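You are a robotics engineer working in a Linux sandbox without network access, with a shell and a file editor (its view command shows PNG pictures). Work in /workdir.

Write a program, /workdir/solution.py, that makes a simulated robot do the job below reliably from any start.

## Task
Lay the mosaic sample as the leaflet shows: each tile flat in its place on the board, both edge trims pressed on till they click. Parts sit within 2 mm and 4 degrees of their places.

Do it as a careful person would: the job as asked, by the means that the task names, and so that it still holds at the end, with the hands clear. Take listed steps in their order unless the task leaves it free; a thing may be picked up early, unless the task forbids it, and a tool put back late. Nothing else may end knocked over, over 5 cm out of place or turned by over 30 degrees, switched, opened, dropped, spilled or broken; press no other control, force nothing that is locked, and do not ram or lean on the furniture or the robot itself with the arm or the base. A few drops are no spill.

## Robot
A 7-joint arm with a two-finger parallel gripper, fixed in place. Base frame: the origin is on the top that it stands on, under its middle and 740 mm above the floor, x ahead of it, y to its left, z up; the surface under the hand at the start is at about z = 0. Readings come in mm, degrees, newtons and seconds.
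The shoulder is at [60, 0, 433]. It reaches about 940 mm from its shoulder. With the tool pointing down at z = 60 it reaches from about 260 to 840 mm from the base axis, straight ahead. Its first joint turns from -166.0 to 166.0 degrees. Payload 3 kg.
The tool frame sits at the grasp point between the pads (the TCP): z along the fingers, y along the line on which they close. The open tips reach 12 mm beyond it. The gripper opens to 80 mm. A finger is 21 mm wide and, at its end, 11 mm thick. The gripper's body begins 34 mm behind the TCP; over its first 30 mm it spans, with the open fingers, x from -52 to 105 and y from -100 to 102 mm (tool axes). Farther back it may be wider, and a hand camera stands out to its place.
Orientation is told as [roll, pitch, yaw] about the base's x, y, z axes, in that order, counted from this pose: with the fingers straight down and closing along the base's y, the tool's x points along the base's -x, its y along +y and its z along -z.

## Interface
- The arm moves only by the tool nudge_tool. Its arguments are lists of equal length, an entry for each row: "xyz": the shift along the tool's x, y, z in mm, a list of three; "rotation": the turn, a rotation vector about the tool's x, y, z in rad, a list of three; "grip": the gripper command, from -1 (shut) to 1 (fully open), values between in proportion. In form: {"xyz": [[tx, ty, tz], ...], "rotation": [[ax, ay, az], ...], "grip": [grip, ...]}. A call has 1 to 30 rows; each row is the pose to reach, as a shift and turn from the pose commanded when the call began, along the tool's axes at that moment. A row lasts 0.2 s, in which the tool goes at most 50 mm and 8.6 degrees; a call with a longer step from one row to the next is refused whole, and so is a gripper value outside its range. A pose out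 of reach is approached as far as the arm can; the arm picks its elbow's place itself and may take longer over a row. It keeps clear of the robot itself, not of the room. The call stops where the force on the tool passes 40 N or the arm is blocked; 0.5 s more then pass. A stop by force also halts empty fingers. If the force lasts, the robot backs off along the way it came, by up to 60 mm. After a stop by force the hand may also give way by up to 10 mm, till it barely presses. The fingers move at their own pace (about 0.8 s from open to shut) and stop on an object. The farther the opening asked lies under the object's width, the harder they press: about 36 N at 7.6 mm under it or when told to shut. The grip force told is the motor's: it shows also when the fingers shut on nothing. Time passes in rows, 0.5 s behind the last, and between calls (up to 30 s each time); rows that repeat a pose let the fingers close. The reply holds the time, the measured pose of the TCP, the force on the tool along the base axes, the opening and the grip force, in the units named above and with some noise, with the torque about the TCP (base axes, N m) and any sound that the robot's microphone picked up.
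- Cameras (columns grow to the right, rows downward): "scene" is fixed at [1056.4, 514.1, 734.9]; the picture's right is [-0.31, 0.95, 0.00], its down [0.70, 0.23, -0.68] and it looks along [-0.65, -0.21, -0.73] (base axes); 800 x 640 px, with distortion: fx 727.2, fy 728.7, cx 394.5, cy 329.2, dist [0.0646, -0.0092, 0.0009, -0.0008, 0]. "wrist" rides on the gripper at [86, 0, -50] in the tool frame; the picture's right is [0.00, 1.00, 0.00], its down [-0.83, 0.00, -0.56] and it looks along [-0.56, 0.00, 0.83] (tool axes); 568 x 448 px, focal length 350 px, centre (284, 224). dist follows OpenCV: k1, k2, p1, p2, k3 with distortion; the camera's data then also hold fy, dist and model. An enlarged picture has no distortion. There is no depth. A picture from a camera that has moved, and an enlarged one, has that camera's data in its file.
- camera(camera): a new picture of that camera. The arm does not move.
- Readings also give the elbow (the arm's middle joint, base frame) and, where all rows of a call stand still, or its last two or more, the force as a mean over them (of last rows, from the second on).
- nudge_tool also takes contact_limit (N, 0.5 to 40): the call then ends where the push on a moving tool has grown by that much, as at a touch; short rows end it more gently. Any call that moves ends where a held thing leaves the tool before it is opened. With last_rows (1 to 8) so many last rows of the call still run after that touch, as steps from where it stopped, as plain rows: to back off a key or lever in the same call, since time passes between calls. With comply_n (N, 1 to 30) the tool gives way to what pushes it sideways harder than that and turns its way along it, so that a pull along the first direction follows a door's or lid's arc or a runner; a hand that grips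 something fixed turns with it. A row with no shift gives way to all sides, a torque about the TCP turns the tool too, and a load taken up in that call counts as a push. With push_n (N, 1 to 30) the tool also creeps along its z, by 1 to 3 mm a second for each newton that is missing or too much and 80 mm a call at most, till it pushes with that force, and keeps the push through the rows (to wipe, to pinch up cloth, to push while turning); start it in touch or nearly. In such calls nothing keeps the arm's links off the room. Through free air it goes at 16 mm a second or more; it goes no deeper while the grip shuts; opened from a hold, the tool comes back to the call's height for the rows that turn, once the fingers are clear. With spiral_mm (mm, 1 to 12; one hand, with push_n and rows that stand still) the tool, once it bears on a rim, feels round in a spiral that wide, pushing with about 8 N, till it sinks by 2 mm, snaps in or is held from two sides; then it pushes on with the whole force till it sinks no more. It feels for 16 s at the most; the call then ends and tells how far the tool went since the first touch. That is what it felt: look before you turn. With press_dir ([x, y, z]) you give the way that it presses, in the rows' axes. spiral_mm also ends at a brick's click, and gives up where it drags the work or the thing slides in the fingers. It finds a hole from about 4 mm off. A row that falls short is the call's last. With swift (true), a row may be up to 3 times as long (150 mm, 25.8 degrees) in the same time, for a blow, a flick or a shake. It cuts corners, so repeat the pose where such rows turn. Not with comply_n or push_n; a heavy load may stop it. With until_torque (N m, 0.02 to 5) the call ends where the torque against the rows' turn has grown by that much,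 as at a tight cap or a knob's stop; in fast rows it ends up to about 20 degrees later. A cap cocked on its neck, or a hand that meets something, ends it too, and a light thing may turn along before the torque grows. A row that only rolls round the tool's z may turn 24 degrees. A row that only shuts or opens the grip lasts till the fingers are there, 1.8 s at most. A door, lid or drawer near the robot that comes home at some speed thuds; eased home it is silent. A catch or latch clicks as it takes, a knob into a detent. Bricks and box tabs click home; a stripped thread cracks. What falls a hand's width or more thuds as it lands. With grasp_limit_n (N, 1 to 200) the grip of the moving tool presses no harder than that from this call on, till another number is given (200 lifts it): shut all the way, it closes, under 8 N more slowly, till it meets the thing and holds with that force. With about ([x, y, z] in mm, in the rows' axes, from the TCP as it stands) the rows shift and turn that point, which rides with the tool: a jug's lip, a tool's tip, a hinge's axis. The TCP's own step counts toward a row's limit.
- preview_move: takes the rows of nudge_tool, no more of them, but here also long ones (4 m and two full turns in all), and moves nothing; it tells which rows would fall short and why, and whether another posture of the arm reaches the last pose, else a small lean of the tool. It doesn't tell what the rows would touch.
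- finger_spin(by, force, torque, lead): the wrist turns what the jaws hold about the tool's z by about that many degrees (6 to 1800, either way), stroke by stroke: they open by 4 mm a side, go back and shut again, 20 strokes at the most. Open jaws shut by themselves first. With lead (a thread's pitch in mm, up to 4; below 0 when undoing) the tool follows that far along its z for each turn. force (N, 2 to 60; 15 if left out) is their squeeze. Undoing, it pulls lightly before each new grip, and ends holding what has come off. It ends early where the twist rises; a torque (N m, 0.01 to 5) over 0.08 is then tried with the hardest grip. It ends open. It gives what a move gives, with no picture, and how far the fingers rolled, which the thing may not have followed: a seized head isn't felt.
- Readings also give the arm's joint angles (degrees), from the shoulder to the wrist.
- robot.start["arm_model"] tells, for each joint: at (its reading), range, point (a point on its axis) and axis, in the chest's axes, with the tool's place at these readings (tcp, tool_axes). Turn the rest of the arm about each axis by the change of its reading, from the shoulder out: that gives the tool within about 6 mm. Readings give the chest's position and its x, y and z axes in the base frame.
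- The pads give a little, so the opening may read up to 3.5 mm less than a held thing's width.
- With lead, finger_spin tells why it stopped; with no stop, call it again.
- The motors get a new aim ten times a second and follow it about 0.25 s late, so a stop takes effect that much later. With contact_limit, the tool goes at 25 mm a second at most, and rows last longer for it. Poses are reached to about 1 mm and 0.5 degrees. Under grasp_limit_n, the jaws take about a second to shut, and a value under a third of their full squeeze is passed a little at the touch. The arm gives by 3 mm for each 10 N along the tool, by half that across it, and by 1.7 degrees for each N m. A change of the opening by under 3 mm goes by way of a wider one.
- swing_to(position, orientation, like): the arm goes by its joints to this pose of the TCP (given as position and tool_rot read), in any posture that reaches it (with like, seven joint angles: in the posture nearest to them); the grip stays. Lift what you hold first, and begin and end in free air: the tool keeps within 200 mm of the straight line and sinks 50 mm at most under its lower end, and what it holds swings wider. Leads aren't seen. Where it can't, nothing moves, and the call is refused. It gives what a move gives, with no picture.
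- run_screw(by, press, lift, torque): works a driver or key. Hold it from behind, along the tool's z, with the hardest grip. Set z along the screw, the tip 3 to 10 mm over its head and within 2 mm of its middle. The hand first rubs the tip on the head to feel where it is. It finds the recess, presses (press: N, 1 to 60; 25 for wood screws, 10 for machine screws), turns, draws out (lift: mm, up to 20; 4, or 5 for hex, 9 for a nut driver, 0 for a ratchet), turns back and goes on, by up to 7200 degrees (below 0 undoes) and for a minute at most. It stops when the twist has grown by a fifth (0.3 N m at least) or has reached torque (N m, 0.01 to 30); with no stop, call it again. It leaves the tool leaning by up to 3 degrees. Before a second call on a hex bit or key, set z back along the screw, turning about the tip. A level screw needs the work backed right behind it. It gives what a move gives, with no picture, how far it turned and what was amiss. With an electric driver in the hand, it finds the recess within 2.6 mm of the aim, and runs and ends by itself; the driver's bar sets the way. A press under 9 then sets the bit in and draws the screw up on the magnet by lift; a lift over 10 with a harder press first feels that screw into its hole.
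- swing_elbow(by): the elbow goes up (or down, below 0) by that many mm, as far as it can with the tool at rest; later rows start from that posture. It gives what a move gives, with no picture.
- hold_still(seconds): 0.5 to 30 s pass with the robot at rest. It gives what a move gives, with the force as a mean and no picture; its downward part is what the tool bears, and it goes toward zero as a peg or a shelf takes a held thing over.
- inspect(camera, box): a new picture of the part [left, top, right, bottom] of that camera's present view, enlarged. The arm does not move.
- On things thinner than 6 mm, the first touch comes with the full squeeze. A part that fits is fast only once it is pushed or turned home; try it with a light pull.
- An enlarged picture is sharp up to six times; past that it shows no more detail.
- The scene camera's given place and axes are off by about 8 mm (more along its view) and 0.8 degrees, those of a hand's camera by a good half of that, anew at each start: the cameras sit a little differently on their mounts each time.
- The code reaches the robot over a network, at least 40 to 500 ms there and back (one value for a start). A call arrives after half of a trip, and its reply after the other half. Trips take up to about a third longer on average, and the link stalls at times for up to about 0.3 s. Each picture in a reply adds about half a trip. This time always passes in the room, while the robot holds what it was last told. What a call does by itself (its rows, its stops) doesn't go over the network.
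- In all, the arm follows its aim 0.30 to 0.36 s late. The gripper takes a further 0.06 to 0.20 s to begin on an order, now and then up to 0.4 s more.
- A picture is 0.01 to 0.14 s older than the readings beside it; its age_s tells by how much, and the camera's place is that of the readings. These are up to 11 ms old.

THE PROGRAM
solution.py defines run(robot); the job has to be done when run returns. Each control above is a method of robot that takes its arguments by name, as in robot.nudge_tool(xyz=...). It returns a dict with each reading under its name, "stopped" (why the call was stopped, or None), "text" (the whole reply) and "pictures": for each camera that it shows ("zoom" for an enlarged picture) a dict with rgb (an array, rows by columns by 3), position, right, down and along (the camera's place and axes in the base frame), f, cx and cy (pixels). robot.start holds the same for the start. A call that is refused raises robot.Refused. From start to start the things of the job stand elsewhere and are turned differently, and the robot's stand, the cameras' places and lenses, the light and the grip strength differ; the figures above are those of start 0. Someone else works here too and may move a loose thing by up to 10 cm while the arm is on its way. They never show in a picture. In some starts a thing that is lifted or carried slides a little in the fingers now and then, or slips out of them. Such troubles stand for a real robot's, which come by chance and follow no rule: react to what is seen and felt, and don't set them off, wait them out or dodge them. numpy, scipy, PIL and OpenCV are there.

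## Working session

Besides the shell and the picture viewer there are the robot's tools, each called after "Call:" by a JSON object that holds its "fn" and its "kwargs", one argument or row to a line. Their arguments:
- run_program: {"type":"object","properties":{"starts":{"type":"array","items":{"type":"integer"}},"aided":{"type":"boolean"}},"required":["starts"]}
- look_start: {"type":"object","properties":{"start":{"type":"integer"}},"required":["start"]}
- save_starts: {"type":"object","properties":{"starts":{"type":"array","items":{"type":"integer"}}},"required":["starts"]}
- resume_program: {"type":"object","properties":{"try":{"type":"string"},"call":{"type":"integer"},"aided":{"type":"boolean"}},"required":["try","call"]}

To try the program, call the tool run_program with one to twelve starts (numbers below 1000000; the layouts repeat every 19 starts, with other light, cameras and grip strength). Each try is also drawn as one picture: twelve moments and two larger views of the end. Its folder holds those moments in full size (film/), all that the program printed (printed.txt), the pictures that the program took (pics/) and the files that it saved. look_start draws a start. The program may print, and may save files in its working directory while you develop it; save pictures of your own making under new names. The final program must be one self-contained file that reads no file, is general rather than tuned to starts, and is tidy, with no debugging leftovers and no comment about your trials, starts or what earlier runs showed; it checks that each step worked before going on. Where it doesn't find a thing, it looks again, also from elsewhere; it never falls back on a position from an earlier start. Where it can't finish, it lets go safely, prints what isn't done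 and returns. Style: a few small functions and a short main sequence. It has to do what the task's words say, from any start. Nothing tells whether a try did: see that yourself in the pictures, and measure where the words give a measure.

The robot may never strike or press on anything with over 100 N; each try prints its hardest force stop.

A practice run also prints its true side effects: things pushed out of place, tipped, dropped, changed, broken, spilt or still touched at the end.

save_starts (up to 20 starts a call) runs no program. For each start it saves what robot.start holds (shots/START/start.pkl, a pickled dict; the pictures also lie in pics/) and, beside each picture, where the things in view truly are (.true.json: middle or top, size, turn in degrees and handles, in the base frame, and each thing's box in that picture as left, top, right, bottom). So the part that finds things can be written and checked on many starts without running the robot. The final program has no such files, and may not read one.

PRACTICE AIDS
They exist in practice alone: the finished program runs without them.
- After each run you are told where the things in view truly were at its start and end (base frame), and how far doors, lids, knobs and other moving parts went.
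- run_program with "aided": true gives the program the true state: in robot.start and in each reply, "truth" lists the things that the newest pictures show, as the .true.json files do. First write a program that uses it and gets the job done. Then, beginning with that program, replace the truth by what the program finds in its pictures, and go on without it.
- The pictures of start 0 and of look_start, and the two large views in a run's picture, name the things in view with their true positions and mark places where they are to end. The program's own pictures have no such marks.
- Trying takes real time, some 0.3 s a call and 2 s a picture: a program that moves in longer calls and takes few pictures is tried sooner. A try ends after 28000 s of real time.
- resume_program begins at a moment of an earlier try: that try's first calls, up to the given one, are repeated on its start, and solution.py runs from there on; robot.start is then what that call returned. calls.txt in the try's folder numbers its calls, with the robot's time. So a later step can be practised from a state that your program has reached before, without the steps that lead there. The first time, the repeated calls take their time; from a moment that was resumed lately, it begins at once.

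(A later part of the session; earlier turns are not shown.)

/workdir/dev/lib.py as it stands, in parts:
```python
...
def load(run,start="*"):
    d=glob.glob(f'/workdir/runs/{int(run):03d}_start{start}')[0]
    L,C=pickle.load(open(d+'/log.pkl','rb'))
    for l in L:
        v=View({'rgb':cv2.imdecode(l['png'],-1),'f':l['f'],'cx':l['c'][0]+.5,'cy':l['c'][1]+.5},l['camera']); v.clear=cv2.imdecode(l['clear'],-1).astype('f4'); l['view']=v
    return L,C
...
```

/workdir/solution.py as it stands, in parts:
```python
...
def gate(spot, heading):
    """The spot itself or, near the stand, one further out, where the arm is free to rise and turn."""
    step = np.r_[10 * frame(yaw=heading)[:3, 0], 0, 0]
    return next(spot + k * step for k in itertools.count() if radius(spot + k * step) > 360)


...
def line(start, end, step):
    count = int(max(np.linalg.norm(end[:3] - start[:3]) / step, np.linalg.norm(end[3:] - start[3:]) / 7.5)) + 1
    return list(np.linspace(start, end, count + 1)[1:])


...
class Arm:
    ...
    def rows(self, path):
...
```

```bash
cd /workdir/dev; cat build.py; echo ----; cat overlay.py; echo ----; cat an.sh tr.sh; echo ---; cat ed.py; echo ---; cat t10.py t11.py; ls; ls ../runs | tail -20
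```

```text
import glob,sys,re
src=''.join(open(f).read() for f in sorted(glob.glob('/workdir/dev/src/*.py')))
if 'final' in sys.argv:
    src=''.join(l for l in src.splitlines(True) if '.dbg' not in l and 'view.sightings' not in l)
else:
    extra=[a for a in sys.argv[1:] if a.endswith('.py')]
    src+=''.join(open(a).read() for a in extra)
    src+='\nTRACE='+repr(open('/workdir/dev/trace.lst').read().split())+open('/workdir/dev/overlay.py').read()
compile(src,'solution.py','exec'); open('/workdir/solution.py','w').write(src); print(len(src.splitlines()),'lines')
----


# ======== development overlay
import pickle, time, traceback, sys, functools
np.set_printoptions(precision=2, suppress=True, linewidth=200)
LOG, STACK, G = [], [], {}
def _fmt(v):
    if isinstance(v, Part): return str(v)
    if isinstance(v, Bench) or isinstance(v, Arm) or isinstance(v, View): return ''
    if isinstance(v, Grasp): return f'G{v.spot.round(1)} o{v.opening}'
    if isinstance(v, np.ndarray): return str(unframe(v).round(1)) if v.shape == (4, 4) else str(v.round(2))
    if isinstance(v, (tuple, list)): return '(' + ' '.join(_fmt(a) for a in v) + ')'
    if isinstance(v, (float, np.floating)): return '%.2f' % v
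    if callable(v): return ''
    return str(v)
def say(*a):
    G['out'].write('%4d %5.0f %s%s\n' % (G['n'], G['bench'].arm.reply['t'], ' ' * len(STACK), ' '.join(_fmt(x) for x in a))); G['out'].flush()
def _trace(f, show=True):
    @functools.wraps(f)
    def w(*a, **k):
        STACK.append(f.__name__); w.dbg = None; t = time.process_time()
        try: r = f(*a, **k)
        finally: STACK.pop()
        if show is True or (show and show(r)): say(f.__name__, *[x for x in a if not isinstance(x, list)][:2 if f.__name__ == 'go' else 9], '->', r, '' if w.dbg is None else w.dbg, '[%.1f]' % (time.process_time() - t) if time.process_time() - t > 4 else '')
        return r
    return w
for _n in TRACE:
    if _n.lstrip('-') in globals(): globals()[_n.lstrip('-')] = _trace(globals()[_n.lstrip('-')], _n[0] != '-')
Bench.go = _trace(Bench.go, lambda r: not r)
Arm.settle = _trace(Arm.settle, lambda r: not r)
_look = Bench.look
def look(self, camera='wrist', box=None):
    v = _look(self, camera, box)
    LOG.append(dict(n=G['n'], tag='/'.join(STACK), cam=camera, view=v, hand=self.arm.hand, width=self.arm.width, truth=G.get('truth'), board=self.board, leaflet=self.leaflet, mount=self.mount, err=self.camera_error['wrist'],
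        held=None if self.held is None else self.parts.index(self.held), in_hand=None if self.in_hand is None else self.in_hand.copy(), part=G.get('part'), parts=[(p.pose, p.laid) for p in self.parts]))
    return v
Bench.look = look
_note = Bench.note_parts
def note(self, view, *a):
    r = _note(self, view, *a)
    if 'sight' not in STACK: say('noted', len(r), 'missing', [p for p in self.parts if not p.laid and p.pose is None])
    return r
Bench.note_parts = note
_lay = lay
def lay(bench, part):
    G['part'] = bench.parts.index(part); say('=====', G['part'], part, part.pose); n = G['n']
    try: _lay(bench, part)
    except Trouble as t:
        say('TROUBLE', t); print('TROUBLE', t)
        if bench.held is not None: raise
lay.__wrapped__ = _lay
_let_go = let_go
def let_go(bench, pose, spare):
    if HOLD_PICS and 'place' in STACK:
        STACK.append('held'); bench.look(box=None if bench.held.size == TRIM else [142, 224, 426, 448]); STACK.pop()
    _let_go(bench, pose, spare)
_init = Bench.__init__
def init(self, robot): _init(self, robot); G['bench'] = self
Bench.__init__ = init
class Spy:
    def __init__(s, r): s.r = r; s.start = r.start; s.Refused = r.Refused
    def __getattr__(s, name):
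        def call(**k):
            r = getattr(s.r, name)(**k); G['n'] += 1
            if name == 'swing_to' and abs(r['joint angles'][2]) > 20: say('swing', r['joint angles'])
            if name == 'inspect': G['truth'] = r.get('truth')
            if name == 'preview_move' and r.get('would fall short'): say('preview', r['would fall short'][:110])
            if name == 'nudge_tool':
                if r.get('heard') and not 'press_home' in STACK: say('heard', r['heard'], '/'.join(STACK), r['position'])
                if r['stopped'] and not ('feel_height' in STACK and 'asked' in r['stopped']): say('STOP', '/'.join(STACK), r['stopped'].split(': ')[-1].split(';')[0][:40], r['position'], r['contact_force'], r['gripper_width'])
                G['calls'].append((G['n'], '/'.join(STACK), {a: r[a] for a in ('t', 'position', 'tool_rot', 'contact_force', 'moment', 'gripper_width', 'joint angles')}))
            return r
        return call
_run = run
def run(robot):
    G.update(n=0, out=open('trace.txt', 'w'), calls=[]); t = time.time()
    try: _run(Spy(robot))
    except Exception: print(traceback.format_exc()[-700:]); say(traceback.format_exc())
    for l in LOG:
        v = l.pop('view'); l.update(png=cv2.imencode('.png', v.rgb.astype('u1'))[1], clear=cv2.imencode('.png', v.clear.astype('u1'))[1], f=v.focal, c=v.centre, camera=v.camera,
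            sightings=[(s.size, s.pose, s.tint, s.score) for s in getattr(v, 'sightings', [])])
    pickle.dump((LOG, G['calls']), open('log.pkl', 'wb')); print('calls', G['n'], 'pics', len(LOG), 'real %.0f cpu %.0f' % (time.time() - t, time.process_time()))
HOLD_PICS = True
----
#!/bin/bash
# only the unusual lines of a trace
f=$(ls -d /workdir/runs/$(printf %03d $1)_start$2)/trace.txt
grep -v -E "survey  -> True|feel_height|=====|sight .*-> True|measure_hold  -> True|pick .*-> True|board_in_place  -> True|press_home.*-> True|find_fixtures|measure_leaflet  -> True|missing \(\)|${4:-zzzz}" $f | sed -E 's/ +/ /g; s/would fall short: row [0-9, ]+//; s/ \(1 is at the shoulder\)//; s/; another pos.*//' | cut -c1-${3:-150}
#!/bin/bash
# tr.sh RUN START [width] [exclude]
f=$(ls -d /workdir/runs/$(printf %03d $1)_start$2)/trace.txt
grep -v -E "survey  -> True|STOP place/feel|feel_height|${4:-zzzz}" $f | sed -E 's/ +/ /g; s/would fall short: row [0-9, ]+//; s/ \(1 is at the shoulder\)//; s/; another posture.*//' | cut -c1-${3:-150}
---
def sub(f,a,b):
    s=open('/workdir/dev/src/'+f.removesuffix('.py')+'.py').read(); assert s.count(a)==1,(f,a,s.count(a)); open('/workdir/dev/src/'+f.removesuffix('.py')+'.py','w').write(s.replace(a,b))
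def between(f,a,b,new):
    s=open('/workdir/dev/src/'+f.removesuffix('.py')+'.py').read(); i=s.index(a); j=len(s) if b is None else s.index(b,i); open('/workdir/dev/src/'+f.removesuffix('.py')+'.py','w').write(s[:i]+new+s[j:])
---
from lib import *
from t6 import true_parts
import time,sys
ORDER=[1,0,3,2,5,4,7,6,9,8,10,11]
class Fake:
    def __init__(s,k): s.start=pickle.load(open(f'/workdir/shots/{k}/start.pkl','rb'))
def fake_bench(s):
    b=Bench(Fake(s)); T=truth(s); b.board=true_board(T); b.leaflet=true_leaflet(T)
    if b.leaflet is None:
        v=start_view(s,'scene'); b.leaflet=b.board@inverse(find_pattern(v,BOARD_PATTERN))@find_pattern(v,LEAFLET_PATTERN)
    P=true_parts(T); assert len(P)==12,(s,len(P))
    for p,k in zip(b.parts,ORDER): assert P[k][0]==p.size; p.pose=P[k][1]
    tiles = [part.body(margin=10) for part in b.parts if part.size != TRIM]
    b.table = Delaunay(np.concatenate([*tiles, b.board_points(), b.leaflet_points(), [(0, 0, 0)]])[:, :2])
    return b
if __name__=='__main__':
  for s in map(int,sys.argv[1:]) if sys.argv[1:] else range(19):
    b=fake_bench(s)
    for i,p in enumerate(b.parts):
        g=grasps(b,p,p.pose)
        if not g:
            t=time.time(); sh=list(itertools.islice(shifts(b,p),16)); res='NONE'
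            for k,start in enumerate(itertools.islice(pressing_spots(b,p),30)):
                slide=next((path for path in (line(start,start+x,5) for x in sh) if all(fits(b,p,q) for q in path[::-3])),None)
                if slide is not None: res='k%d at %s rel %.0f lean %.0f shift %s'%(k,apply(inverse(p.pose),start[:3])[:2].round(),start[3]-azimuth(start),start[4],(slide[-1]-start)[:2].round()); break
            print(s,i,p,p.pose[:2,3].round(),'r%.0f'%radius(p.pose[:3,3]),'shifts',len(sh),res,'%.1fs'%(time.time()-t))
        p.laid=True; p.pose=b.board@p.place
from t10 import *
for s in map(int,sys.argv[1:]) if sys.argv[1:] else range(19):
    b=fake_bench(s); out=[]
    print(s,'wall from shoulder %.0f'%(LEAFLET_DEPTH+30-apply(inverse(b.leaflet),SHOULDER)[1]))
    for i,p in enumerate(b.parts):
        if not grasps(b,p,p.pose):
            t=time.time(); G=list(itertools.islice(pinches(b,p),8)); c=p.pose[:3,3]
            if G:
                g=G[0]; q=unframe(inverse(p.pose)@frame(*g.spot)); res='pinch n%d off %s twist %.0f lean %.0f rel %.0f open %.0f'%(len(G),q[:2].round(),wrap(q[3],90),g.spot[4],g.spot[3]-azimuth(g.spot),g.opening)
                class A(Arm):
                    def __init__(s): s.spot=at_height(g.spot,CARRY); s.reply=dict(position=s.spot[:3],tool_rot=[0,s.spot[4],s.spot[3]],gripper_width=g.opening-14)
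                    def can_follow(s,p): return True
                    def follow(s,p,**k): s.spot=p[-1]; return True
                    twisted=False
                old=b.arm; b.arm=A(); b.held=p; b.in_hand=inverse(frame(*g.spot))@p.pose
                try: set_down(b); res+=' -> %s r%.0f'%((p.pose[:2,3]-c[:2]).round(),radius(p.pose[:3,3]))
                except Trouble as e: res+=' NOROOM'; b.held=None
                b.arm=old
            else:
                P=list(itertools.islice(pushes(b,p),4)); res='push n%d lean %.0f d %.0f'%(len(P),P[0][0][4],np.linalg.norm(P[0][-1][:2]-P[0][0][:2])) if P else 'NONE'
            print('  ',i,p,c[:2].round(),'r%.0f'%radius(c),res,'%.1fs'%(time.time()-t))
        p.laid=True; p.pose=b.board@p.place
all.py
an.sh
build.py
col.py
e1.py
e2.py
e3.py
e4.py
e5.py
e6.py
ed.py
exp1.py
g4.py
g5.py
g6.py
geo.py
geo2.py
geo3.py
kin.py
lay.py
lib.py
lib0.py
overlay.py
p1.py
show.py
src
src_v2
t1.py
t10.py
t11.py
t2.py
t3.py
t4.py
t5.py
t6.py
t7.py
t8.py
t9.py
tr.sh
trace.lst
x3.npy
x3b.npy
010_start3
011_start3
012_start3
013_start1
013_start2
013_start3
013_start7
014_start3
015_start1
015_start2
015_start3
015_start7
016_start1
017_start1
018_start1
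018_start12
018_start13
018_start15
018_start2
018_start8
```

```bash
cd /workdir/dev; cat lib.py show.py kin.py; cat trace.lst; ls ../shots | head -80
```

```text
import glob,pickle,json,os
_src=''.join(open(f).read() for f in sorted(glob.glob('/workdir/dev/src/*.py')))
exec(compile(_src,'/workdir/dev/all.py','exec')); open('/workdir/dev/all.py','w').write(_src)
np.set_printoptions(precision=2,suppress=True,linewidth=170)
def start_view(s,cam):
    p=dict(pickle.load(open(f'/workdir/shots/{s}/start.pkl','rb'))['pictures'][cam])
    if 'dist' in p:
        K=np.array([[p['f'],0,p['cx']],[0,p['fy'],p['cy']],[0,0,1]]); K2=K.copy(); K2[1,1]=p['f']
        p['rgb']=cv2.undistort(p['rgb'],K,np.array(p['dist']),None,K2)
    return View(p,camera_frame(p))
def truth(s):
    T=json.load(open(f'/workdir/shots/{s}/pics/000_scene.true.json'))['things']
    return T+[t for t in json.load(open(f'/workdir/shots/{s}/pics/000_wrist.true.json'))['things'] if t['name']=='leaflet' and not any(q['name']=='leaflet' for q in T)]
def true_board(T):
    t=[t for t in T if t['name']=='sample board'][0]; return frame(*t['centre'][:2],0,t['yaw'])@frame(12)
def true_leaflet(T):
    t=[t for t in T if t['name']=='leaflet']
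    return frame(*t[0]['centre'][:2],0,t[0]['yaw'])@frame(0,-96) if t else None
def bgr(v): return v.rgb[:,:,::-1].astype('u1').copy()
def grid(I,n,size=None):
    I=[cv2.resize(i,size,interpolation=cv2.INTER_AREA) for i in I] if size else list(I)
    while len(I)%n: I.append(I[0]*0)
    return np.vstack([np.hstack(I[i:i+n]) for i in range(0,len(I),n)])
def load(run,start="*"):
    d=glob.glob(f'/workdir/runs/{int(run):03d}_start{start}')[0]
    L,C=pickle.load(open(d+'/log.pkl','rb'))
    for l in L:
        v=View({'rgb':cv2.imdecode(l['png'],-1),'f':l['f'],'cx':l['c'][0]+.5,'cy':l['c'][1]+.5},l['camera']); v.clear=cv2.imdecode(l['clear'],-1).astype('f4'); l['view']=v
    return L,C
def wire(im,v,pose,size,col,camera=None):
    lo,hi=bounds(size)
    for z in (hi[2],):
        cv2.polylines(im,[(v.project(apply(pose,rectangle(lo,hi,z)),camera)*16).clip(-1e6,1e6).astype(np.int32)],True,col,1,cv2.LINE_AA,4)
def draw(l,mask=True):
    v=l['view']; im=bgr(v)
    if mask: im[v.clear==0]=im[v.clear==0]*.6+(40,0,40)
    for size,pose,tint,score in l['sightings']:
        wire(im,v,pose,size,(0,0,255)); u=v.project(pose[:3,3]); cv2.putText(im,'%.2f'%score,(int(u[0])+8,int(u[1])-8),0,.45,(0,0,255),1)
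    cv2.putText(im,f"{l['n']} {l['tag']}",(5,18),0,.55,(255,255,0),2); return im
from lib import *
import sys
L,C=load(sys.argv[1],sys.argv[2]); sel=[int(a) for a in sys.argv[3:] if a.isdigit()]
if not sel: print([(l['n'],l['tag'].split('/')[-1][:9]) for l in L]); sys.exit()
I=[draw(l,'raw' not in sys.argv) for l in L if l['n'] in sel]
cv2.imwrite('../v/a.png',grid(I,3 if len(I)>4 else min(len(I),2),(568,448) if len(I)>1 else None))
from lib import *
M=pickle.load(open('/workdir/shots/1/start.pkl','rb'))['arm_model']
def fk(q):
    T=np.eye(4); pts=[]
    for a,p,ax,qq in zip(M['at'],M['point'],M['axis'],q):
        pts.append(apply(T,p)+(0,0,433))
        R=np.eye(4); R[:3,:3]=Rotation.from_rotvec(np.radians(qq-a)*np.array(ax)/np.linalg.norm(ax)).as_matrix(); R[:3,3]=p-R[:3,:3]@p
        T=T@R
    E=np.eye(4); E[:3,:3]=np.array(M['tool_axes']).T; E[:3,3]=M['tcp']
    return frame(z=433)@T@E@TOOL_AXES,np.array(pts)
LO,HI=np.array(M['range']).T
def ik(H,like,w=1e-3):
    def c(q):
        D=inverse(H)@fk(q)[0]; return np.r_[D[:3,3],Rotation.from_matrix(D[:3,:3]).as_rotvec()*300,w*(q-like)]
    r=least_squares(c,np.clip(like,LO+1e-3,HI-1e-3),bounds=(LO,HI)); return r.x,np.linalg.norm(r.fun[:6])
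if __name__=='__main__':
  for q in ([-105.6, 26.4, 59.0, 140.7, -44.3, 32.9, -108.1],[-123.5, 9.3, 76.0, 159.5, -26.4, 20.3, -19.8],[-136.9, 48.9, 82.4, 153.5, -74.6, 50.5, 11.2],[-126.2, -43.0, 98.0, 154.1, 71.1, 45.9, -85.9],[-138.7, 13.8, 128.7, 147.1, -31.1, 42.7, -84.0],[-78.4, 2.5, 41.4, 159.7, -5.6, 18.4, 4.1]):
    q=np.array(q); H,P=fk(q); u=unframe(H); az=azimuth(u)
    q2,e=ik(H,np.array([az,15,0,145,0,20,az-u[3]]),1e-2)
    D=np.array([unframe(inverse(H)@fk(q+(q2-q)*k)[0]) for k in np.linspace(0,1,21)])
    print(u.round(),'elbow off',(frame(yaw=-az)[:3,:3]@(P[3]-SHOULDER)).round(),q2.round(),'dev',D.min(0).round(),D.max(0).round())
find_fixtures measure_board measure_leaflet -survey sight shove pick measure_hold board_in_place -feel_height -place -carry press_home set_down find_dropped fit_freely change_on_board -keep_record
0
1
10
11
12
13
14
15
16
17
18
2
3
4
5
6
7
8
9
```

```bash
cd /workdir/dev; ./an.sh 18 8 170 | tail -70; python3 t11.py 2>&1 | tail -90
```

```text
 383 132 preview row 5, 6, 7, 8, 9, 10, 11, 12, 13, 14, 15, 16, 17, 18, 19, 20 (row 5: joint 5, 6 at its end (1 is at the shoul
 384 132 preview row 5, 6, 12, 13, 14, 15, 16, 17, 18, 19, 20 (row 5: joint 5, 6 at its end; short by 28
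 384 132 go [590.07 417.07 58. 195.88 -20. ] -> False 
 385 132 preview row 4, 5, 6, 7, 8, 9, 10, 11, 12, 13, 14, 15 (row 4: joint 5, 6 at its end; short by 26
 386 132 preview row 4, 5, 6, 7, 8, 9, 10, 11, 12, 13, 14, 15, 16, 17 (row 4: joint 5, 6 at its end; sho
 387 132 preview row 5, 6, 7, 8, 9, 10, 11, 12, 13, 14, 15, 16, 17, 18 (row 5: joint 5, 6 at its end; sh
 388 132 preview row 5, 6, 7, 8, 9, 10, 11, 12, 13, 14, 15, 16, 17, 18, 19, 20, 21 (row 5: joint 5, 6 at its end (1 is at the s
 389 132 preview row 5, 6, 12, 13, 14, 15, 16, 17, 18, 19, 20, 21 (row 5: joint 5, 6 at its end; short b
 389 132 go [530.07 497.07 58. 195.88 -20. ] -> False 
 390 132 preview row 4, 5, 6, 7, 8, 9, 10, 11, 12, 13, 14, 15 (row 4: joint 5, 6 at its end; short by 26
 391 132 preview row 5, 6, 7, 8, 9, 10, 11, 12, 13, 14, 15, 16, 17 (row 5: joint 5, 6 at its end; short 
 392 132 preview row 5, 6, 7, 8, 9, 10, 11, 12, 13, 14, 15, 16, 17, 18 (row 5: joint 5, 6 at its end; sh
 393 132 preview row 5, 6, 7, 8, 9, 10, 11, 12, 13, 14, 15, 16, 17, 18, 19, 20, 21 (row 5: joint 5, 6 at its end (1 is at the s
 394 132 preview row 5, 6, 12, 13, 14, 15, 16, 17, 18, 19, 20, 21 (row 5: joint 5, 6 at its end; short b
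 394 132 go [510.07 517.07 58. 195.88 -20. ] -> False 
 395 132 preview row 4, 5, 6, 7, 8, 9, 10, 11, 12, 13, 14, 15 (row 4: joint 5, 6 at its end; short by 26
 396 132 preview row 4, 5, 6, 7, 8, 9, 10, 11, 12, 13, 14, 15, 16, 17 (row 4: joint 5, 6 at its end; sho
 397 132 preview row 5, 6, 7, 8, 9, 10, 11, 12, 13, 14, 15, 16, 17, 18 (row 5: joint 5, 6 at its end; sh
 398 132 preview row 5, 6, 7, 8, 9, 10, 11, 12, 13, 14, 15, 16, 17, 18, 19, 20, 21 (row 5: joint 5, 6 at its end (1 is at the s
 399 132 preview row 5, 6, 12, 13, 14, 15, 16, 17, 18, 19, 20, 21 (row 5: joint 5, 6 at its end; short b
 399 132 go [550.07 477.07 58. 195.88 -20. ] -> False 
 400 132 preview row 4, 5, 6, 7, 8, 9, 10, 11, 12, 13, 14, 15 (row 4: joint 5, 6 at its end; short by 26
 401 132 preview row 5, 6, 7, 8, 9, 10, 11, 12, 13, 14, 15, 16, 17 (row 5: joint 5, 6 at its end; short 
 402 132 preview row 5, 6, 7, 8, 9, 10, 11, 12, 13, 14, 15, 16, 17, 18 (row 5: joint 5, 6 at its end; sh
 403 132 preview row 5, 6, 7, 8, 9, 10, 11, 12, 13, 14, 15, 16, 17, 18, 19, 20, 21 (row 5: joint 5, 6 at its end (1 is at the s
 404 132 preview row 5, 6, 12, 13, 14, 15, 16, 17, 18, 19, 20, 21 (row 5: joint 5, 6 at its end; short b
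 404 132 go [490.07 537.07 58. 195.88 -20. ] -> False 
 405 132 preview row 4, 5, 6, 7, 8, 9, 10, 11, 12, 13, 14, 15 (row 4: joint 5, 6 at its end; short by 27
 406 132 preview row 4, 5, 6, 7, 8, 9, 10, 11, 12, 13, 14, 15, 16, 17 (row 4: joint 5, 6 at its end; sho
 407 132 preview row 5, 6, 7, 8, 9, 10, 11, 12, 13, 14, 15, 16, 17 (row 5: joint 5, 6 at its end; short 
 408 132 preview row 5, 6, 7, 8, 9, 10, 11, 12, 13, 14, 15, 16, 17, 18, 19, 20 (row 5: joint 5, 6 at its end (1 is at the shoul
 409 132 preview row 5, 6, 12, 13, 14, 15, 16, 17, 18, 19, 20 (row 5: joint 5, 6 at its end; short by 28
 409 132 go [570.07 457.07 58. 195.88 -20. ] -> False 
 410 132 preview row 4, 5, 6, 7, 8, 9, 10, 11, 12, 13, 14, 15 (row 4: joint 5, 6 at its end; short by 21
 411 132 preview row 5, 6, 7, 8, 9, 10, 11, 12, 13, 14, 15, 16, 17 (row 5: joint 5, 6 at its end; short 
 412 132 preview row 5, 6, 7, 8, 9, 10, 11, 12, 13, 14, 15, 16, 17, 18, 19 (row 5: joint 5, 6 at its end
 413 132 preview row 5, 6, 7, 8, 9, 10, 11, 12, 13, 14, 15, 16, 17, 18, 19, 20, 21, 22 (row 5: joint 5, 6 at its end (1 is at t
 414 132 preview row 5, 6, 13, 14, 15, 16, 17, 18, 19, 20, 21, 22 (row 5: joint 5, 6 at its end; short b
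 414 132 go [470.07 557.07 58. 195.88 -20. ] -> False 
 415 132 preview row 4, 5, 6, 7, 8, 9, 10, 11, 12, 13, 14, 15 (row 4: joint 5, 6 at its end; short by 29
 416 132 preview row 4, 5, 6, 7, 8, 9, 10, 11, 12, 13, 14, 15, 16, 17 (row 4: joint 5, 6 at its end; sho
 417 132 preview row 5, 6, 7, 8, 9, 10, 11, 12, 13, 14, 15, 16, 17 (row 5: joint 5, 6 at its end; short 
 418 132 preview row 5, 6, 7, 8, 9, 10, 11, 12, 13, 14, 15, 16, 17, 18, 19, 20 (row 5: joint 5, 6 at its end (1 is at the shoul
 419 132 preview row 5, 6, 12, 13, 14, 15, 16, 17, 18, 19, 20 (row 5: joint 5, 6 at its end; short by 28
 419 132 go [590.07 437.07 58. 195.88 -20. ] -> False 
 420 132 preview row 4, 5, 6, 7, 8, 9, 10, 11, 12, 13, 14, 15, 16 (row 4: joint 5, 6 at its end; short b
 421 132 preview row 5, 6, 7, 8, 9, 10, 11, 12, 13, 14, 15, 16, 17, 18, 19 (row 5: joint 5, 6 at its end
 422 132 preview row 5, 6, 7, 8, 9, 10, 11, 12, 13, 14, 15, 16, 17, 18 (row 5: joint 5, 6 at its end; sh
 423 132 preview row 5, 6, 7, 8, 9, 10, 11, 12, 13, 14, 15, 16, 17, 18, 19, 20, 21 (row 5: joint 5, 6 at its end (1 is at the s
 424 132 preview row 5, 6, 12, 13, 14, 15, 16, 17, 18, 19, 20, 21 (row 5: joint 5, 6 at its end; short b
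 424 132 go [550.07 497.07 58. 195.88 -20. ] -> False 
 425 132 preview row 4, 5, 6, 7, 8, 9, 10, 11, 12, 13, 14, 15, 16 (row 4: joint 5, 6 at its end; short b
 426 132 preview row 5, 6, 7, 8, 9, 10, 11, 12, 13, 14, 15, 16, 17, 18, 19 (row 5: joint 5, 6 at its end
 427 132 preview row 5, 6, 7, 8, 9, 10, 11, 12, 13, 14, 15, 16, 17, 18 (row 5: joint 5, 6 at its end; sh
 428 132 preview row 5, 6, 7, 8, 9, 10, 11, 12, 13, 14, 15, 16, 17, 18, 19, 20, 21 (row 5: joint 5, 6 at its end (1 is at the s
 429 132 preview row 5, 6, 12, 13, 14, 15, 16, 17, 18, 19, 20, 21 (row 5: joint 5, 6 at its end; short b
 429 132 go [570.07 477.07 58. 195.88 -20. ] -> False 
 430 132 preview row 4, 5, 6, 7, 8, 9, 10, 11, 12, 13, 14, 15, 16 (row 4: joint 5, 6 at its end; short b
 431 132 preview row 5, 6, 7, 8, 9, 10, 11, 12, 13, 14, 15, 16, 17, 18, 19 (row 5: joint 5, 6 at its end
 432 132 preview row 5, 6, 7, 8, 9, 10, 11, 12, 13, 14, 15, 16, 17, 18 (row 5: joint 5, 6 at its end; sh
 433 132 preview row 5, 6, 7, 8, 9, 10, 11, 12, 13, 14, 15, 16, 17, 18, 19, 20, 21 (row 5: joint 5, 6 at its end (1 is at the s
 434 132 preview row 5, 6, 12, 13, 14, 15, 16, 17, 18, 19, 20, 21 (row 5: joint 5, 6 at its end; short b
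 434 132 go [590.07 457.07 58. 195.88 -20. ] -> False 
 435 132 preview row 4, 5, 6, 7, 8, 9, 10, 11, 12, 13, 14, 15, 16 (row 4: joint 5, 6 at its end; short b
 436 132 preview row 5, 6, 7, 8, 9, 10, 11, 12, 13, 14, 15, 16, 17, 18, 19 (row 5: joint 5, 6 at its end
 437 132 preview row 5, 6, 7, 8, 9, 10, 11, 12, 13, 14, 15, 16, 17, 18, 19 (row 5: joint 5, 6 at its end
 438 132 preview row 5, 6, 7, 8, 9, 10, 11, 12, 13, 14, 15, 16, 17, 18, 19, 20, 21, 22 (row 5: joint 5, 6 at its end (1 is at t
 439 132 preview row 5, 6, 13, 14, 15, 16, 17, 18, 19, 20, 21, 22 (row 5: joint 5, 6 at its end; short b
 439 132 go [490.07 557.07 58. 195.88 -20. ] -> False 
 439 132 TROUBLE there is no room to put the white long tile down
0 wall from shoulder 444
   9 teal small tile [570. 632.] r812 pinch n8 off [0. 0.] twist 0 lean -24 rel 25 open 37 -> [ -60. -100.] r697 1.0s
   10 gold edge trim [407. 533.] r636 push n4 lean -20 d 60 4.8s
1 wall from shoulder 235
   6 blue small tile [342.  -5.] r282 pinch n8 off [-0.  0.] twist 15 lean 0 rel 73 open 42 -> [140. -20.] r423 1.5s
2 wall from shoulder 276
   1 blue large tile [ 846. -112.] r794 pinch n8 off [0. 0.] twist -7 lean -12 rel 29 open 67 -> [-100.  120.] r686 1.3s
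   5 grey long tile [ 808. -258.] r791 pinch n8 off [0. 0.] twist 0 lean 12 rel 199 open 63 -> [-100.  180.] r653 1.2s
3 wall from shoulder 407
   3 black small tile [691. 468.] r786 pinch n8 off [0. 0.] twist 0 lean 12 rel 168 open 37 -> [-60. -60.] r702 0.7s
   9 teal small tile [675. 519.] r805 pinch n8 off [-0.  0.] twist 0 lean 20 rel 158 open 37 -> [-80. -60.] r705 0.8s
   11 gold edge trim [346. 447.] r531 pinch n8 off [84.  0.] twist 0 lean 0 rel -14 open 28 -> [  0. -40.] r497 1.2s
4 wall from shoulder 224
   1 blue large tile [ 786. -360.] r810 pinch n8 off [0. 0.] twist -0 lean 20 rel 199 open 63 -> [-80.  40.] r721 1.7s
   6 blue small tile [ 175. -170.] r205 pinch n8 off [ 0. -0.] twist 0 lean -12 rel 181 open 37 -> [  60. -100.] r322 1.1s
   10 gold edge trim [630. -97.] r578 pinch n8 off [56.  0.] twist 0 lean 0 rel 35 open 28 -> [  80. -100.] r679 1.2s
5 wall from shoulder 213
   2 teal long tile [ 124. -163.] r175 pinch n8 off [-6. -0.] twist 7 lean -20 rel 152 open 41 -> [  40. -120.] r302 4.6s
   6 blue small tile [  53. -231.] r231 pinch n8 off [-0. -0.] twist 0 lean 12 rel 30 open 37 -> [100. -60.] r305 1.2s
   7 black long tile [ -23. -197.] r214 pinch n8 off [-0.  0.] twist -7 lean 0 rel 194 open 66 -> [140. -80.] r283 2.3s
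6 wall from shoulder 310
   5 grey long tile [229.  26.] r171 pinch n8 off [0. 0.] twist -7 lean 0 rel 199 open 66 -> [100.  20.] r273 1.6s
   10 gold edge trim [171. 173.] r206 pinch n8 off [85.  0.] twist 8 lean 12 rel 30 open 31 -> [100.  -0.] r273 4.3s
7 wall from shoulder 384
   0 white long tile [185. 176.] r216 pinch n8 off [-6.  0.] twist -8 lean -20 rel 139 open 41 -> [  0. 100.] r303 4.8s
   8 blue long tile [638. 529.] r784 pinch n8 off [0. 0.] twist -0 lean 12 rel 192 open 37 -> [-60. -60.] r699 0.7s
8 wall from shoulder 309
   0 white long tile [176. 157.] r195 pinch n6 off [-8.  7.] twist 37 lean -20 rel 132 open 63 -> [200. 280.] r539 14.7s
   7 black long tile [234. 217.] r278 pinch n8 off [0. 0.] twist 0 lean -12 rel 156 open 63 -> [60.  0.] r319 1.0s
9 wall from shoulder 334
   3 black small tile [695. 524.] r823 pinch n8 off [0. 0.] twist 0 lean 28 rel 169 open 37 -> [-120.  -60.] r693 1.8s
   9 teal small tile [701. 430.] r772 pinch n8 off [-0. -0.] twist 0 lean 12 rel 109 open 37 -> [-60. -40.] r700 0.6s
10 wall from shoulder 583
   3 black small tile [264. 569.] r604 pinch n8 off [ 0. -0.] twist -7 lean 0 rel 97 open 40 -> [  0. -40.] r567 0.8s
   5 grey long tile [582. 621.] r811 pinch n8 off [ 0. -0.] twist 0 lean 20 rel 195 open 37 -> [-160.  -20.] r702 2.1s
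   8 blue long tile [626. 553.] r791 pinch n8 off [0. 0.] twist -0 lean 12 rel 163 open 37 -> [-200.   60.] r714 1.2s
   9 teal small tile [495. 651.] r783 pinch n8 off [0. 0.] twist -0 lean 12 rel 200 open 37 -> [-80. -60.] r689 0.8s
   11 gold edge trim [376. 663.] r734 pinch n8 off [-28.   0.] twist -0 lean 0 rel 185 open 28 -> [  0. -40.] r699 0.5s
11 wall from shoulder 276
   0 white long tile [212. -70.] r167 pinch n8 off [-0.  0.] twist 22 lean 0 rel 179 open 68 -> [140. -80.] r328 2.5s
   3 black small tile [ 804. -297.] r801 pinch n8 off [ 0. -0.] twist -0 lean -24 rel 17 open 31 -> [-120.  -40.] r709 3.8s
   5 grey long tile [ 838. -151.] r793 pinch n8 off [-0.  0.] twist 0 lean 12 rel 193 open 37 -> [-100.  -20.] r699 0.7s
   11 gold edge trim [505. -32.] r446 pinch n8 off [84.  0.] twist 0 lean 0 rel 196 open 28 -> [ 80. -40.] r530 2.8s
12 wall from shoulder 178
   3 black small tile [484. -73.] r430 pinch n8 off [-4.  0.] twist 0 lean 28 rel -72 open 31 -> [ 20. -40.] r458 12.9s
   8 blue long tile [ 838. -300.] r834 pinch n8 off [6. 0.] twist 15 lean 34 rel 161 open 45 -> [-120.   40.] r708 5.0s
13 wall from shoulder 147
   0 white long tile [749. 359.] r777 pinch n8 off [0. 0.] twist -0 lean 12 rel 143 open 63 -> [-80. -20.] r697 0.6s
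   5 grey long tile [ 53. 276.] r276 pinch n8 off [-0. -0.] twist -7 lean 0 rel 187 open 41 -> [20. 40.] r316 0.8s
   11 gold edge trim [381. 104.] r337 push n2 lean -20 d 45 6.1s
14 wall from shoulder 306
   9 teal small tile [ 416. -697.] r783 pinch n8 off [-0.  0.] twist -0 lean 12 rel 178 open 37 -> [-20.  80.] r703 0.7s
   10 gold edge trim [ 101. -221.] r225 pinch n8 off [28. -0.] twist -0 lean 0 rel 32 open 28 -> [ 40. -60.] r292 0.5s
15 wall from shoulder 227
   5 grey long tile [233. 154.] r232 pinch n8 off [ 0. -0.] twist -7 lean 0 rel 171 open 41 -> [40. 80.] r316 1.0s
   11 gold edge trim [456.  51.] r399 push n3 lean -20 d 60 6.7s
16 wall from shoulder 519
   0 white long tile [222. -13.] r163 pinch n8 off [0. 0.] twist 15 lean 0 rel 164 open 67 -> [320.   0.] r482 2.7s
   2 teal long tile [179. 125.] r173 pinch n8 off [-6.  0.] twist -8 lean -20 rel 132 open 41 -> [360. -60.] r483 8.2s
   7 black long tile [247. 225.] r293 pinch n8 off [ 0. -0.] twist 0 lean 12 rel 162 open 37 -> [40.  0.] r320 0.7s
17 wall from shoulder 306
   9 teal small tile [ 847. -128.] r797 pinch n8 off [0. 0.] twist 0 lean 20 rel 139 open 37 -> [-100.    0.] r699 0.9s
18 wall from shoulder 417
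   6 blue small tile [157. -47.] r108 NONE 5.8s
   7 black long tile [204.  23.] r146 pinch n8 off [0. 0.] twist -15 lean -12 rel 185 open 67 -> [160.  80.] r321 2.1s
   8 blue long tile [850.  62.] r792 pinch n8 off [0. 0.] twist -0 lean 12 rel 163 open 37 -> [-100.  -40.] r690 0.8s
```

```bash
cd /workdir/dev; ./tr.sh 18 8 190 | head -70; python3 - <<'E'
from lib import *
L,C=load(18,8)
for c in C[-14:]: print(c[0],c[1],c[2]['position'],c[2]['tool_rot'],c[2]['joint angles'],c[2]['gripper_width'])
E
```

```text
 2 2 find_fixtures -> 
 32 38 measure_board 1 -> True ([-0.02 -2.22 -0. 1.95 2.99 6.08 0.29 -0.24 -0.37] 0.99 8 4) [4.1]
 35 45 measure_leaflet -> True 
 35 45 noted 12 missing ()
 38 56 ===== 0 white long tile [178. 157.1 10. 57. 0. 0. ]
 39 56 preview row 19, 20, 21 (row 19: the arm would meet the robot's body; short by 7.0 mm and 0.0 degrees; no clear posture
 40 56 preview row 23, 24, 25 (row 23: the arm would meet the robot's body; short by 13.0 mm and 0.0 degrees; no clear postur
 41 56 preview row 26, 27, 28 (row 26: the arm would meet the robot's body; short by 9.0 mm and 0.0 degrees; no clear posture
 42 56 preview row 16, 17 (row 16: the arm would meet the robot's body; short by 13.0 mm and 0.0 degrees; no clear posture re
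 43 56 preview row 21, 22, 23 (row 21: the arm would meet the robot's body; short by 9.0 mm and 0.0 degrees; no clear posture
 43 56 go [178.01 157.07 90. 231.9 0. ] -> False 
 46 62 sight white long tile -> True (0.99 True [ 0.38 -0.18 0.33] [176.7 156.8 10. 56.8 0. 0. ]) 
 52 86 pick white long tile G[186.2 156.2 17.4 176.8 -20. ] o67.9352447854375 -> False 
 53 86 preview row 5, 6, 7, 8, 9, 10, 11, 12, 13, 14, 15, 16, 17 (row 5: joint 5, 6 at its end; short 
 54 86 preview row 6, 7, 8, 9, 10, 11, 12, 13, 14, 15, 16, 17, 18, 19, 20 (row 6: joint 5, 6 at its end (1 is at the shoulder
 55 86 preview row 5, 6, 7, 8, 9, 10, 11, 12, 20, 21, 22 (row 5: joint 5, 6 at its end; short by 12.0 
 56 86 preview row 6, 7, 8, 9, 10, 11, 12, 13, 14, 15, 24, 25, 26, 27 (row 6: joint 5, 6 at its end; s
 57 86 preview row 5, 6, 7, 8, 9, 10, 11, 12, 13, 14, 15, 16, 17, 18, 19 (row 5: joint 5, 6 at its end
 57 86 go [487.73 142.55 200. 141.9 0. ] -> False 
 57 86 change_on_board white long tile -> None 
 60 89 sight white long tile -> True (1.00 True [ 0.35 -0.18 0.33] [171.2 147. 10. 39. 0. 0. ]) 
 63 91 fit_freely white long tile [171.2 147. 10. 39. 0. 0. ] -> [173.1 147.2 12.6 38.3 -0.8 3.1] (0.64 1) 
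 63 91 find_dropped white long tile -> None 
 69 132 pick white long tile G[190.1 157.1 19.2 195.9 -20. ] o44.34085988334234 -> False 
 70 132 preview row 4, 5, 6, 7, 8, 9, 10, 11 (row 4: joint 5, 6 at its end; short by 13.0 mm and 1.0 de
 71 132 preview row 5, 6, 7, 8, 9, 10, 11, 12, 13 (row 5: joint 5, 6 at its end; short by 18.0 mm and 0
 72 132 preview row 5, 6, 7, 8, 9, 10, 11, 12, 13, 14, 15 (row 5: joint 5, 6 at its end; short by 28.0 
 73 132 preview row 5, 6, 7, 8, 9, 10, 11, 12, 13, 14, 15, 16, 17, 18 (row 5: joint 5, 6 at its end; sh
 74 132 preview row 5, 6, 13, 14, 15, 16, 17, 18 (row 5: joint 5, 6 at its end; short by 28.0 mm and 0.
 74 132 go [370.07 417.07 58. 195.88 -20. ] -> False 
 75 132 preview row 4, 5, 6, 7, 8, 9, 10, 11, 12 (row 4: joint 5, 6 at its end; short by 11.0 mm and 0.
 76 132 preview row 5, 6, 7, 8, 9, 10, 11, 12, 13, 14 (row 5: joint 5, 6 at its end; short by 18.0 mm a
 77 132 preview row 5, 6, 7, 8, 9, 10, 11, 12, 13, 14, 15 (row 5: joint 5, 6 at its end; short by 28.0 
 78 132 preview row 5, 6, 7, 8, 9, 10, 11, 12, 13, 14, 15, 16, 17, 18 (row 5: joint 5, 6 at its end; sh
 79 132 preview row 5, 6, 12, 13, 14, 15, 16, 17, 18 (row 5: joint 5, 6 at its end; short by 28.0 mm an
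 79 132 go [390.07 437.07 58. 195.88 -20. ] -> False 
 80 132 preview row 4, 5, 6, 7, 8, 9, 10, 11, 12 (row 4: joint 5, 6 at its end; short by 19.0 mm and 0.
 81 132 preview row 5, 6, 7, 8, 9, 10, 11, 12, 13, 14 (row 5: joint 5, 6 at its end; short by 22.0 mm a
 82 132 preview row 5, 6, 7, 8, 9, 10, 11, 12, 13, 14, 15 (row 5: joint 5, 6 at its end; short by 28.0 
 83 132 preview row 5, 6, 7, 8, 9, 10, 11, 12, 13, 14, 15, 16, 17, 18 (row 5: joint 5, 6 at its end; sh
 84 132 preview row 5, 6, 12, 13, 14, 15, 16, 17, 18 (row 5: joint 5, 6 at its end; short by 28.0 mm an
 84 132 go [410.07 437.07 58. 195.88 -20. ] -> False 
 85 132 preview row 4, 5, 6, 7, 8, 9, 10, 11, 12 (row 4: joint 5, 6 at its end; short by 25.0 mm and 0.
 86 132 preview row 5, 6, 7, 8, 9, 10, 11, 12, 13, 14 (row 5: joint 5, 6 at its end; short by 31.0 mm a
 87 132 preview row 5, 6, 7, 8, 9, 10, 11, 12, 13, 14, 15, 16 (row 5: joint 5, 6 at its end; short by 2
 88 132 preview row 5, 6, 7, 8, 9, 10, 11, 12, 13, 14, 15, 16, 17, 18, 19 (row 5: joint 5, 6 at its end
 89 132 preview row 5, 6, 13, 14, 15, 16, 17, 18, 19 (row 5: joint 5, 6 at its end; short by 28.0 mm an
 89 132 go [430.07 437.07 58. 195.88 -20. ] -> False 
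 90 132 preview row 4, 5, 6, 7, 8, 9, 10, 11, 12 (row 4: joint 5, 6 at its end; short by 24.0 mm and 0.
 91 132 preview row 5, 6, 7, 8, 9, 10, 11, 12, 13, 14 (row 5: joint 5, 6 at its end; short by 31.0 mm a
 92 132 preview row 5, 6, 7, 8, 9, 10, 11, 12, 13, 14, 15, 16 (row 5: joint 5, 6 at its end; short by 2
 93 132 preview row 5, 6, 7, 8, 9, 10, 11, 12, 13, 14, 15, 16, 17, 18, 19 (row 5: joint 5, 6 at its end
 94 132 preview row 5, 6, 13, 14, 15, 16, 17, 18, 19 (row 5: joint 5, 6 at its end; short by 28.0 mm an
 94 132 go [410.07 457.07 58. 195.88 -20. ] -> False 
 95 132 preview row 4, 5, 6, 7, 8, 9, 10, 11, 12, 13 (row 4: joint 5, 6 at its end; short by 13.0 mm an
 96 132 preview row 5, 6, 7, 8, 9, 10, 11, 12, 13, 14, 15 (row 5: joint 5, 6 at its end; short by 22.0 
 97 132 preview row 5, 6, 7, 8, 9, 10, 11, 12, 13, 14, 15, 16 (row 5: joint 5, 6 at its end; short by 2
 98 132 preview row 5, 6, 7, 8, 9, 10, 11, 12, 13, 14, 15, 16, 17, 18, 19 (row 5: joint 5, 6 at its end
 99 132 preview row 5, 6, 12, 13, 14, 15, 16, 17, 18, 19 (row 5: joint 5, 6 at its end; short by 28.0 m
 99 132 go [430.07 457.07 58. 195.88 -20. ] -> False 
 100 132 preview row 4, 5, 6, 7, 8, 9, 10, 11, 12, 13 (row 4: joint 5, 6 at its end; short by 22.0 mm an
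 101 132 preview row 5, 6, 7, 8, 9, 10, 11, 12, 13, 14, 15 (row 5: joint 5, 6 at its end; short by 29.0 
 102 132 preview row 5, 6, 7, 8, 9, 10, 11, 12, 13, 14, 15, 16 (row 5: joint 5, 6 at its end; short by 2
 103 132 preview row 5, 6, 7, 8, 9, 10, 11, 12, 13, 14, 15, 16, 17, 18, 19 (row 5: joint 5, 6 at its end
 104 132 preview row 5, 6, 12, 13, 14, 15, 16, 17, 18, 19 (row 5: joint 5, 6 at its end; short by 28.0 m
 104 132 go [450.07 457.07 58. 195.88 -20. ] -> False 
 105 132 preview row 4, 5, 6, 7, 8, 9, 10, 11, 12, 13 (row 4: joint 5, 6 at its end; short by 21.0 mm an
 106 132 preview row 5, 6, 7, 8, 9, 10, 11, 12, 13, 14, 15 (row 5: joint 5, 6 at its end; short by 30.0 
 107 132 preview row 5, 6, 7, 8, 9, 10, 11, 12, 13, 14, 15, 16, 17 (row 5: joint 5, 6 at its end; short 
 108 132 preview row 5, 6, 7, 8, 9, 10, 11, 12, 13, 14, 15, 16, 17, 18, 19, 20 (row 5: joint 5, 6 at its end (1 is at the shoul
45 sight/go [222.9, 153.6, 129.8] [-0.1, -0.1, 172.0] [23.3, 13.7, -1.6, 166.2, -109.9, -0.6, -40.4] 79.9
48 go [186.9, 157.9, 43.6] [-0.2, -19.8, 176.9] [25.5, 43.1, -4.5, 149.8, -115.0, -12.6, -41.4] 67.9
49 pick [187.0, 157.9, 43.6] [-0.2, -19.8, 176.9] [25.4, 43.1, -4.4, 149.8, -115.0, -12.6, -41.4] 67.9
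50 pick [185.9, 156.9, 17.7] [-0.2, -19.8, 176.9] [17.5, 48.1, 1.4, 147.3, -115.6, -7.0, -43.5] 67.9
51 pick [186.2, 157.5, 20.3] [0.3, -19.9, 176.5] [19.9, 47.5, -0.2, 147.5, -114.5, -8.4, -43.4] 30.9
52 pick [186.7, 157.3, 58.3] [-0.1, -20.1, 176.8] [31.2, 40.6, -9.1, 151.0, -115.0, -16.5, -39.9] 7.2
59 find_dropped/sight/go [176.7, 156.9, 90.8] [0.1, 0.0, -153.2] [20.6, 24.7, 12.5, 161.7, -137.4, 7.8, -37.1] 0.2
62 find_dropped/fit_freely/go [180.1, 151.9, 120.3] [0.1, -0.1, -153.2] [25.6, 16.3, 5.6, 165.3, -131.5, 2.2, -44.3] 0.2
65 go [188.9, 156.7, 43.9] [0.0, -20.1, -164.2] [49.9, 45.5, -19.6, 146.3, -115.9, -22.1, -48.2] 44.2
66 pick [188.8, 156.7, 43.9] [0.0, -20.1, -164.2] [49.8, 45.5, -19.6, 146.3, -115.9, -22.1, -48.2] 44.2
67 pick [189.6, 157.3, 20.0] [0.1, -20.1, -164.2] [45.2, 49.1, -15.7, 144.2, -113.3, -19.1, -51.7] 44.2
68 pick [189.7, 157.4, 20.1] [0.0, -20.1, -164.2] [45.2, 49.0, -15.7, 144.2, -113.3, -19.1, -51.7] 22.2
69 pick [190.2, 157.1, 57.6] [0.1, -20.1, -164.2] [52.9, 43.6, -22.3, 147.0, -117.9, -24.1, -45.7] 22.2
440  [190.4, 156.6, 150.1] [0.1, -20.1, -164.2] [66.4, 28.6, -34.0, 150.3, -138.0, -32.9, -23.6] 22.2
```

```bash
cd /workdir/dev; cat p1.py | head -30; head -5 ../runs/018_start8/calls.txt; sed -n 66,72p ../runs/018_start8/calls.txt | cut -c1-200
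cat > p2.py <<'E'

def run(robot):
    arm = Arm(robot); arm.opening = 0
    s = arm.spot; print(s.round(), robot.start['joint angles'])
    def t(name, stops):
        legs = list(itertools.pairwise([s, *stops])); path = [p for leg in legs for p in line(*leg, 38)]
        r = robot.preview_move(**arm.rows(path[::-(len(path) // 30 + 1)][::-1]))
        print(name, len(path), str(r.get('would fall short'))[:90])
    for head in (0, 25, 50, 75):
        g = gate(s, head)
        t(f'head {head} keep', [g])
        g0 = g * (1, 1, 1, 1, 0)
        t(f'head {head} lean0', [g0])
        t(f'head {head} upright first', [s * (1, 1, 1, 1, 0), g0])
        t(f'head {head} lean0 relean', [g0, g])
E
cat src/*.py p2.py > ../solution.py
```

```text
def run(robot):
    arm=Arm(robot); arm.opening=0
    B=frame(403,-250,0,-3)
    s=make_spot(apply(B,(0,85,60)),87)
    arm.move(s); arm.lower(17,4)
    for k in range(3):
        arm.move(arm.spot+np.r_[B[:3,1]*-8,0,0],2,contact_limit=12); print(arm.reply['position'],arm.reply['contact_force'],arm.reply['stopped'])
    arm.move(at_height(s,17),3); arm.rise(100)
1 1.5 s nudge_tool
2 1.6 s inspect
3 3.6 s preview_move
4 7.3 s nudge_tool
5 8.3 s swing_elbow
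66 125.6 s nudge_tool
67 128.2 s nudge_tool
68 130.9 s nudge_tool
69 132.4 s nudge_tool
70 134.7 s preview_move
71 134.8 s preview_move
72 135.0 s preview_move
```

Call:
{"fn": "resume_program", "kwargs": {
  "try": "018_start8",
  "call": 69
}}

```text
start 8: the program ran to its end; ended at 133 s after 16 calls; force stops 0; side effects: none; picture: runs/019_start8/film.png
truly, at the start (base frame, mm): sample board middle [440.0, 179.0, 11.0], turned 45.0 degrees; large mosaic tile middle [593.0, 319.0, 5.0], turned 132.0 degrees; long mosaic tile middle [176.0, 157.0, 5.0], turned -124.0 degrees; small mosaic tile middle [699.0, 330.0, 5.0], turned 77.0 degrees; long mosaic tile middle [359.0, -4.0, 5.0], turned 131.0 degrees; long mosaic tile middle [487.0, 390.0, 5.0], turned 111.0 degrees; large mosaic tile middle [280.0, 43.0, 5.0], turned 177.0 degrees; long mosaic tile middle [234.0, 217.0, 5.0], turned 117.0 degrees; small mosaic tile middle [285.0, -64.0, 5.0], turned 2.0 degrees; small mosaic tile middle [657.0, 455.0, 5.0], turned 87.0 degrees; long mosaic tile middle [550.0, 566.0, 5.0], turned 39.0 degrees; edge trim middle [392.0, 302.0, 6.0], turned 51.0 degrees; edge trim middle [324.0, 319.0, 6.0], turned 35.0 degrees
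truly, at the end (base frame, mm): sample board middle [440.0, 179.0, 11.0], turned 45.0 degrees; large mosaic tile middle [593.0, 319.0, 5.0], turned 132.0 degrees; long mosaic tile middle [165.0, 148.0, 5.0], turned -135.0 degrees; small mosaic tile middle [699.0, 330.0, 5.0], turned 77.0 degrees; long mosaic tile middle [359.0, -4.0, 5.0], turned 131.0 degrees; long mosaic tile middle [487.0, 390.0, 5.0], turned 111.0 degrees; large mosaic tile middle [280.0, 43.0, 5.0], turned 177.0 degrees; long mosaic tile middle [234.0, 217.0, 5.0], turned 117.0 degrees; small mosaic tile middle [285.0, -64.0, 5.0], turned 2.0 degrees; small mosaic tile middle [657.0, 455.0, 5.0], turned 87.0 degrees; long mosaic tile middle [550.0, 566.0, 5.0], turned 39.0 degrees; edge trim middle [392.0, 302.0, 6.0], turned 51.0 degrees; edge trim middle [324.0, 319.0, 6.0], turned 35.0 degrees; leaflet middle [205.0, 482.0, 133.0], turned 52.0 degrees
[190. 157.  57. 196. -20.] [52.5, 43.5, -22.2, 147.3, -117.2, -24.0, -46.8]
head 0 keep 6 row 5, 6 (row 5: joint 5, 6 at its end (1 is at the shoulder); short by 32.0 mm and 0.0 de
head 0 lean0 6 None
head 0 upright first 9 row 2, 3 (row 2: the arm would meet the robot's body; short by 0.0 mm and 3.0 degrees; ano
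head 0 lean0 relean 9 row 9 (row 9: joint 5, 6 at its end (1 is at the shoulder); short by 2.0 mm and 7.0 degree
head 25 keep 5 row 4, 5 (row 4: joint 5, 6 at its end (1 is at the shoulder); short by 18.0 mm and 0.0 de
head 25 lean0 5 None
head 25 upright first 8 row 2, 3 (row 2: the arm would meet the robot's body; short by 0.0 mm and 3.0 degrees; ano
head 25 lean0 relean 8 row 8 (row 8: joint 5, 6 at its end (1 is at the shoulder); short by 1.0 mm and 6.0 degree
head 50 keep 5 row 5 (row 5: joint 5, 6 at its end (1 is at the shoulder); short by 34.0 mm and 1.0 degre
head 50 lean0 5 None
head 50 upright first 8 row 2, 3 (row 2: the arm would meet the robot's body; short by 0.0 mm and 3.0 degrees; ano
head 50 lean0 relean 8 row 8 (row 8: joint 5, 6 at its end (1 is at the shoulder); short by 1.0 mm and 5.0 degree
head 75 keep 5 row 5 (row 5: joint 5, 6 at its end (1 is at the shoulder); short by 23.0 mm and 0.0 degre
head 75 lean0 5 None
head 75 upright first 8 row 2, 3, 4 (row 2: the arm would meet the robot's body; short by 0.0 mm and 3.0 degrees; 
head 75 lean0 relean 8 None
```

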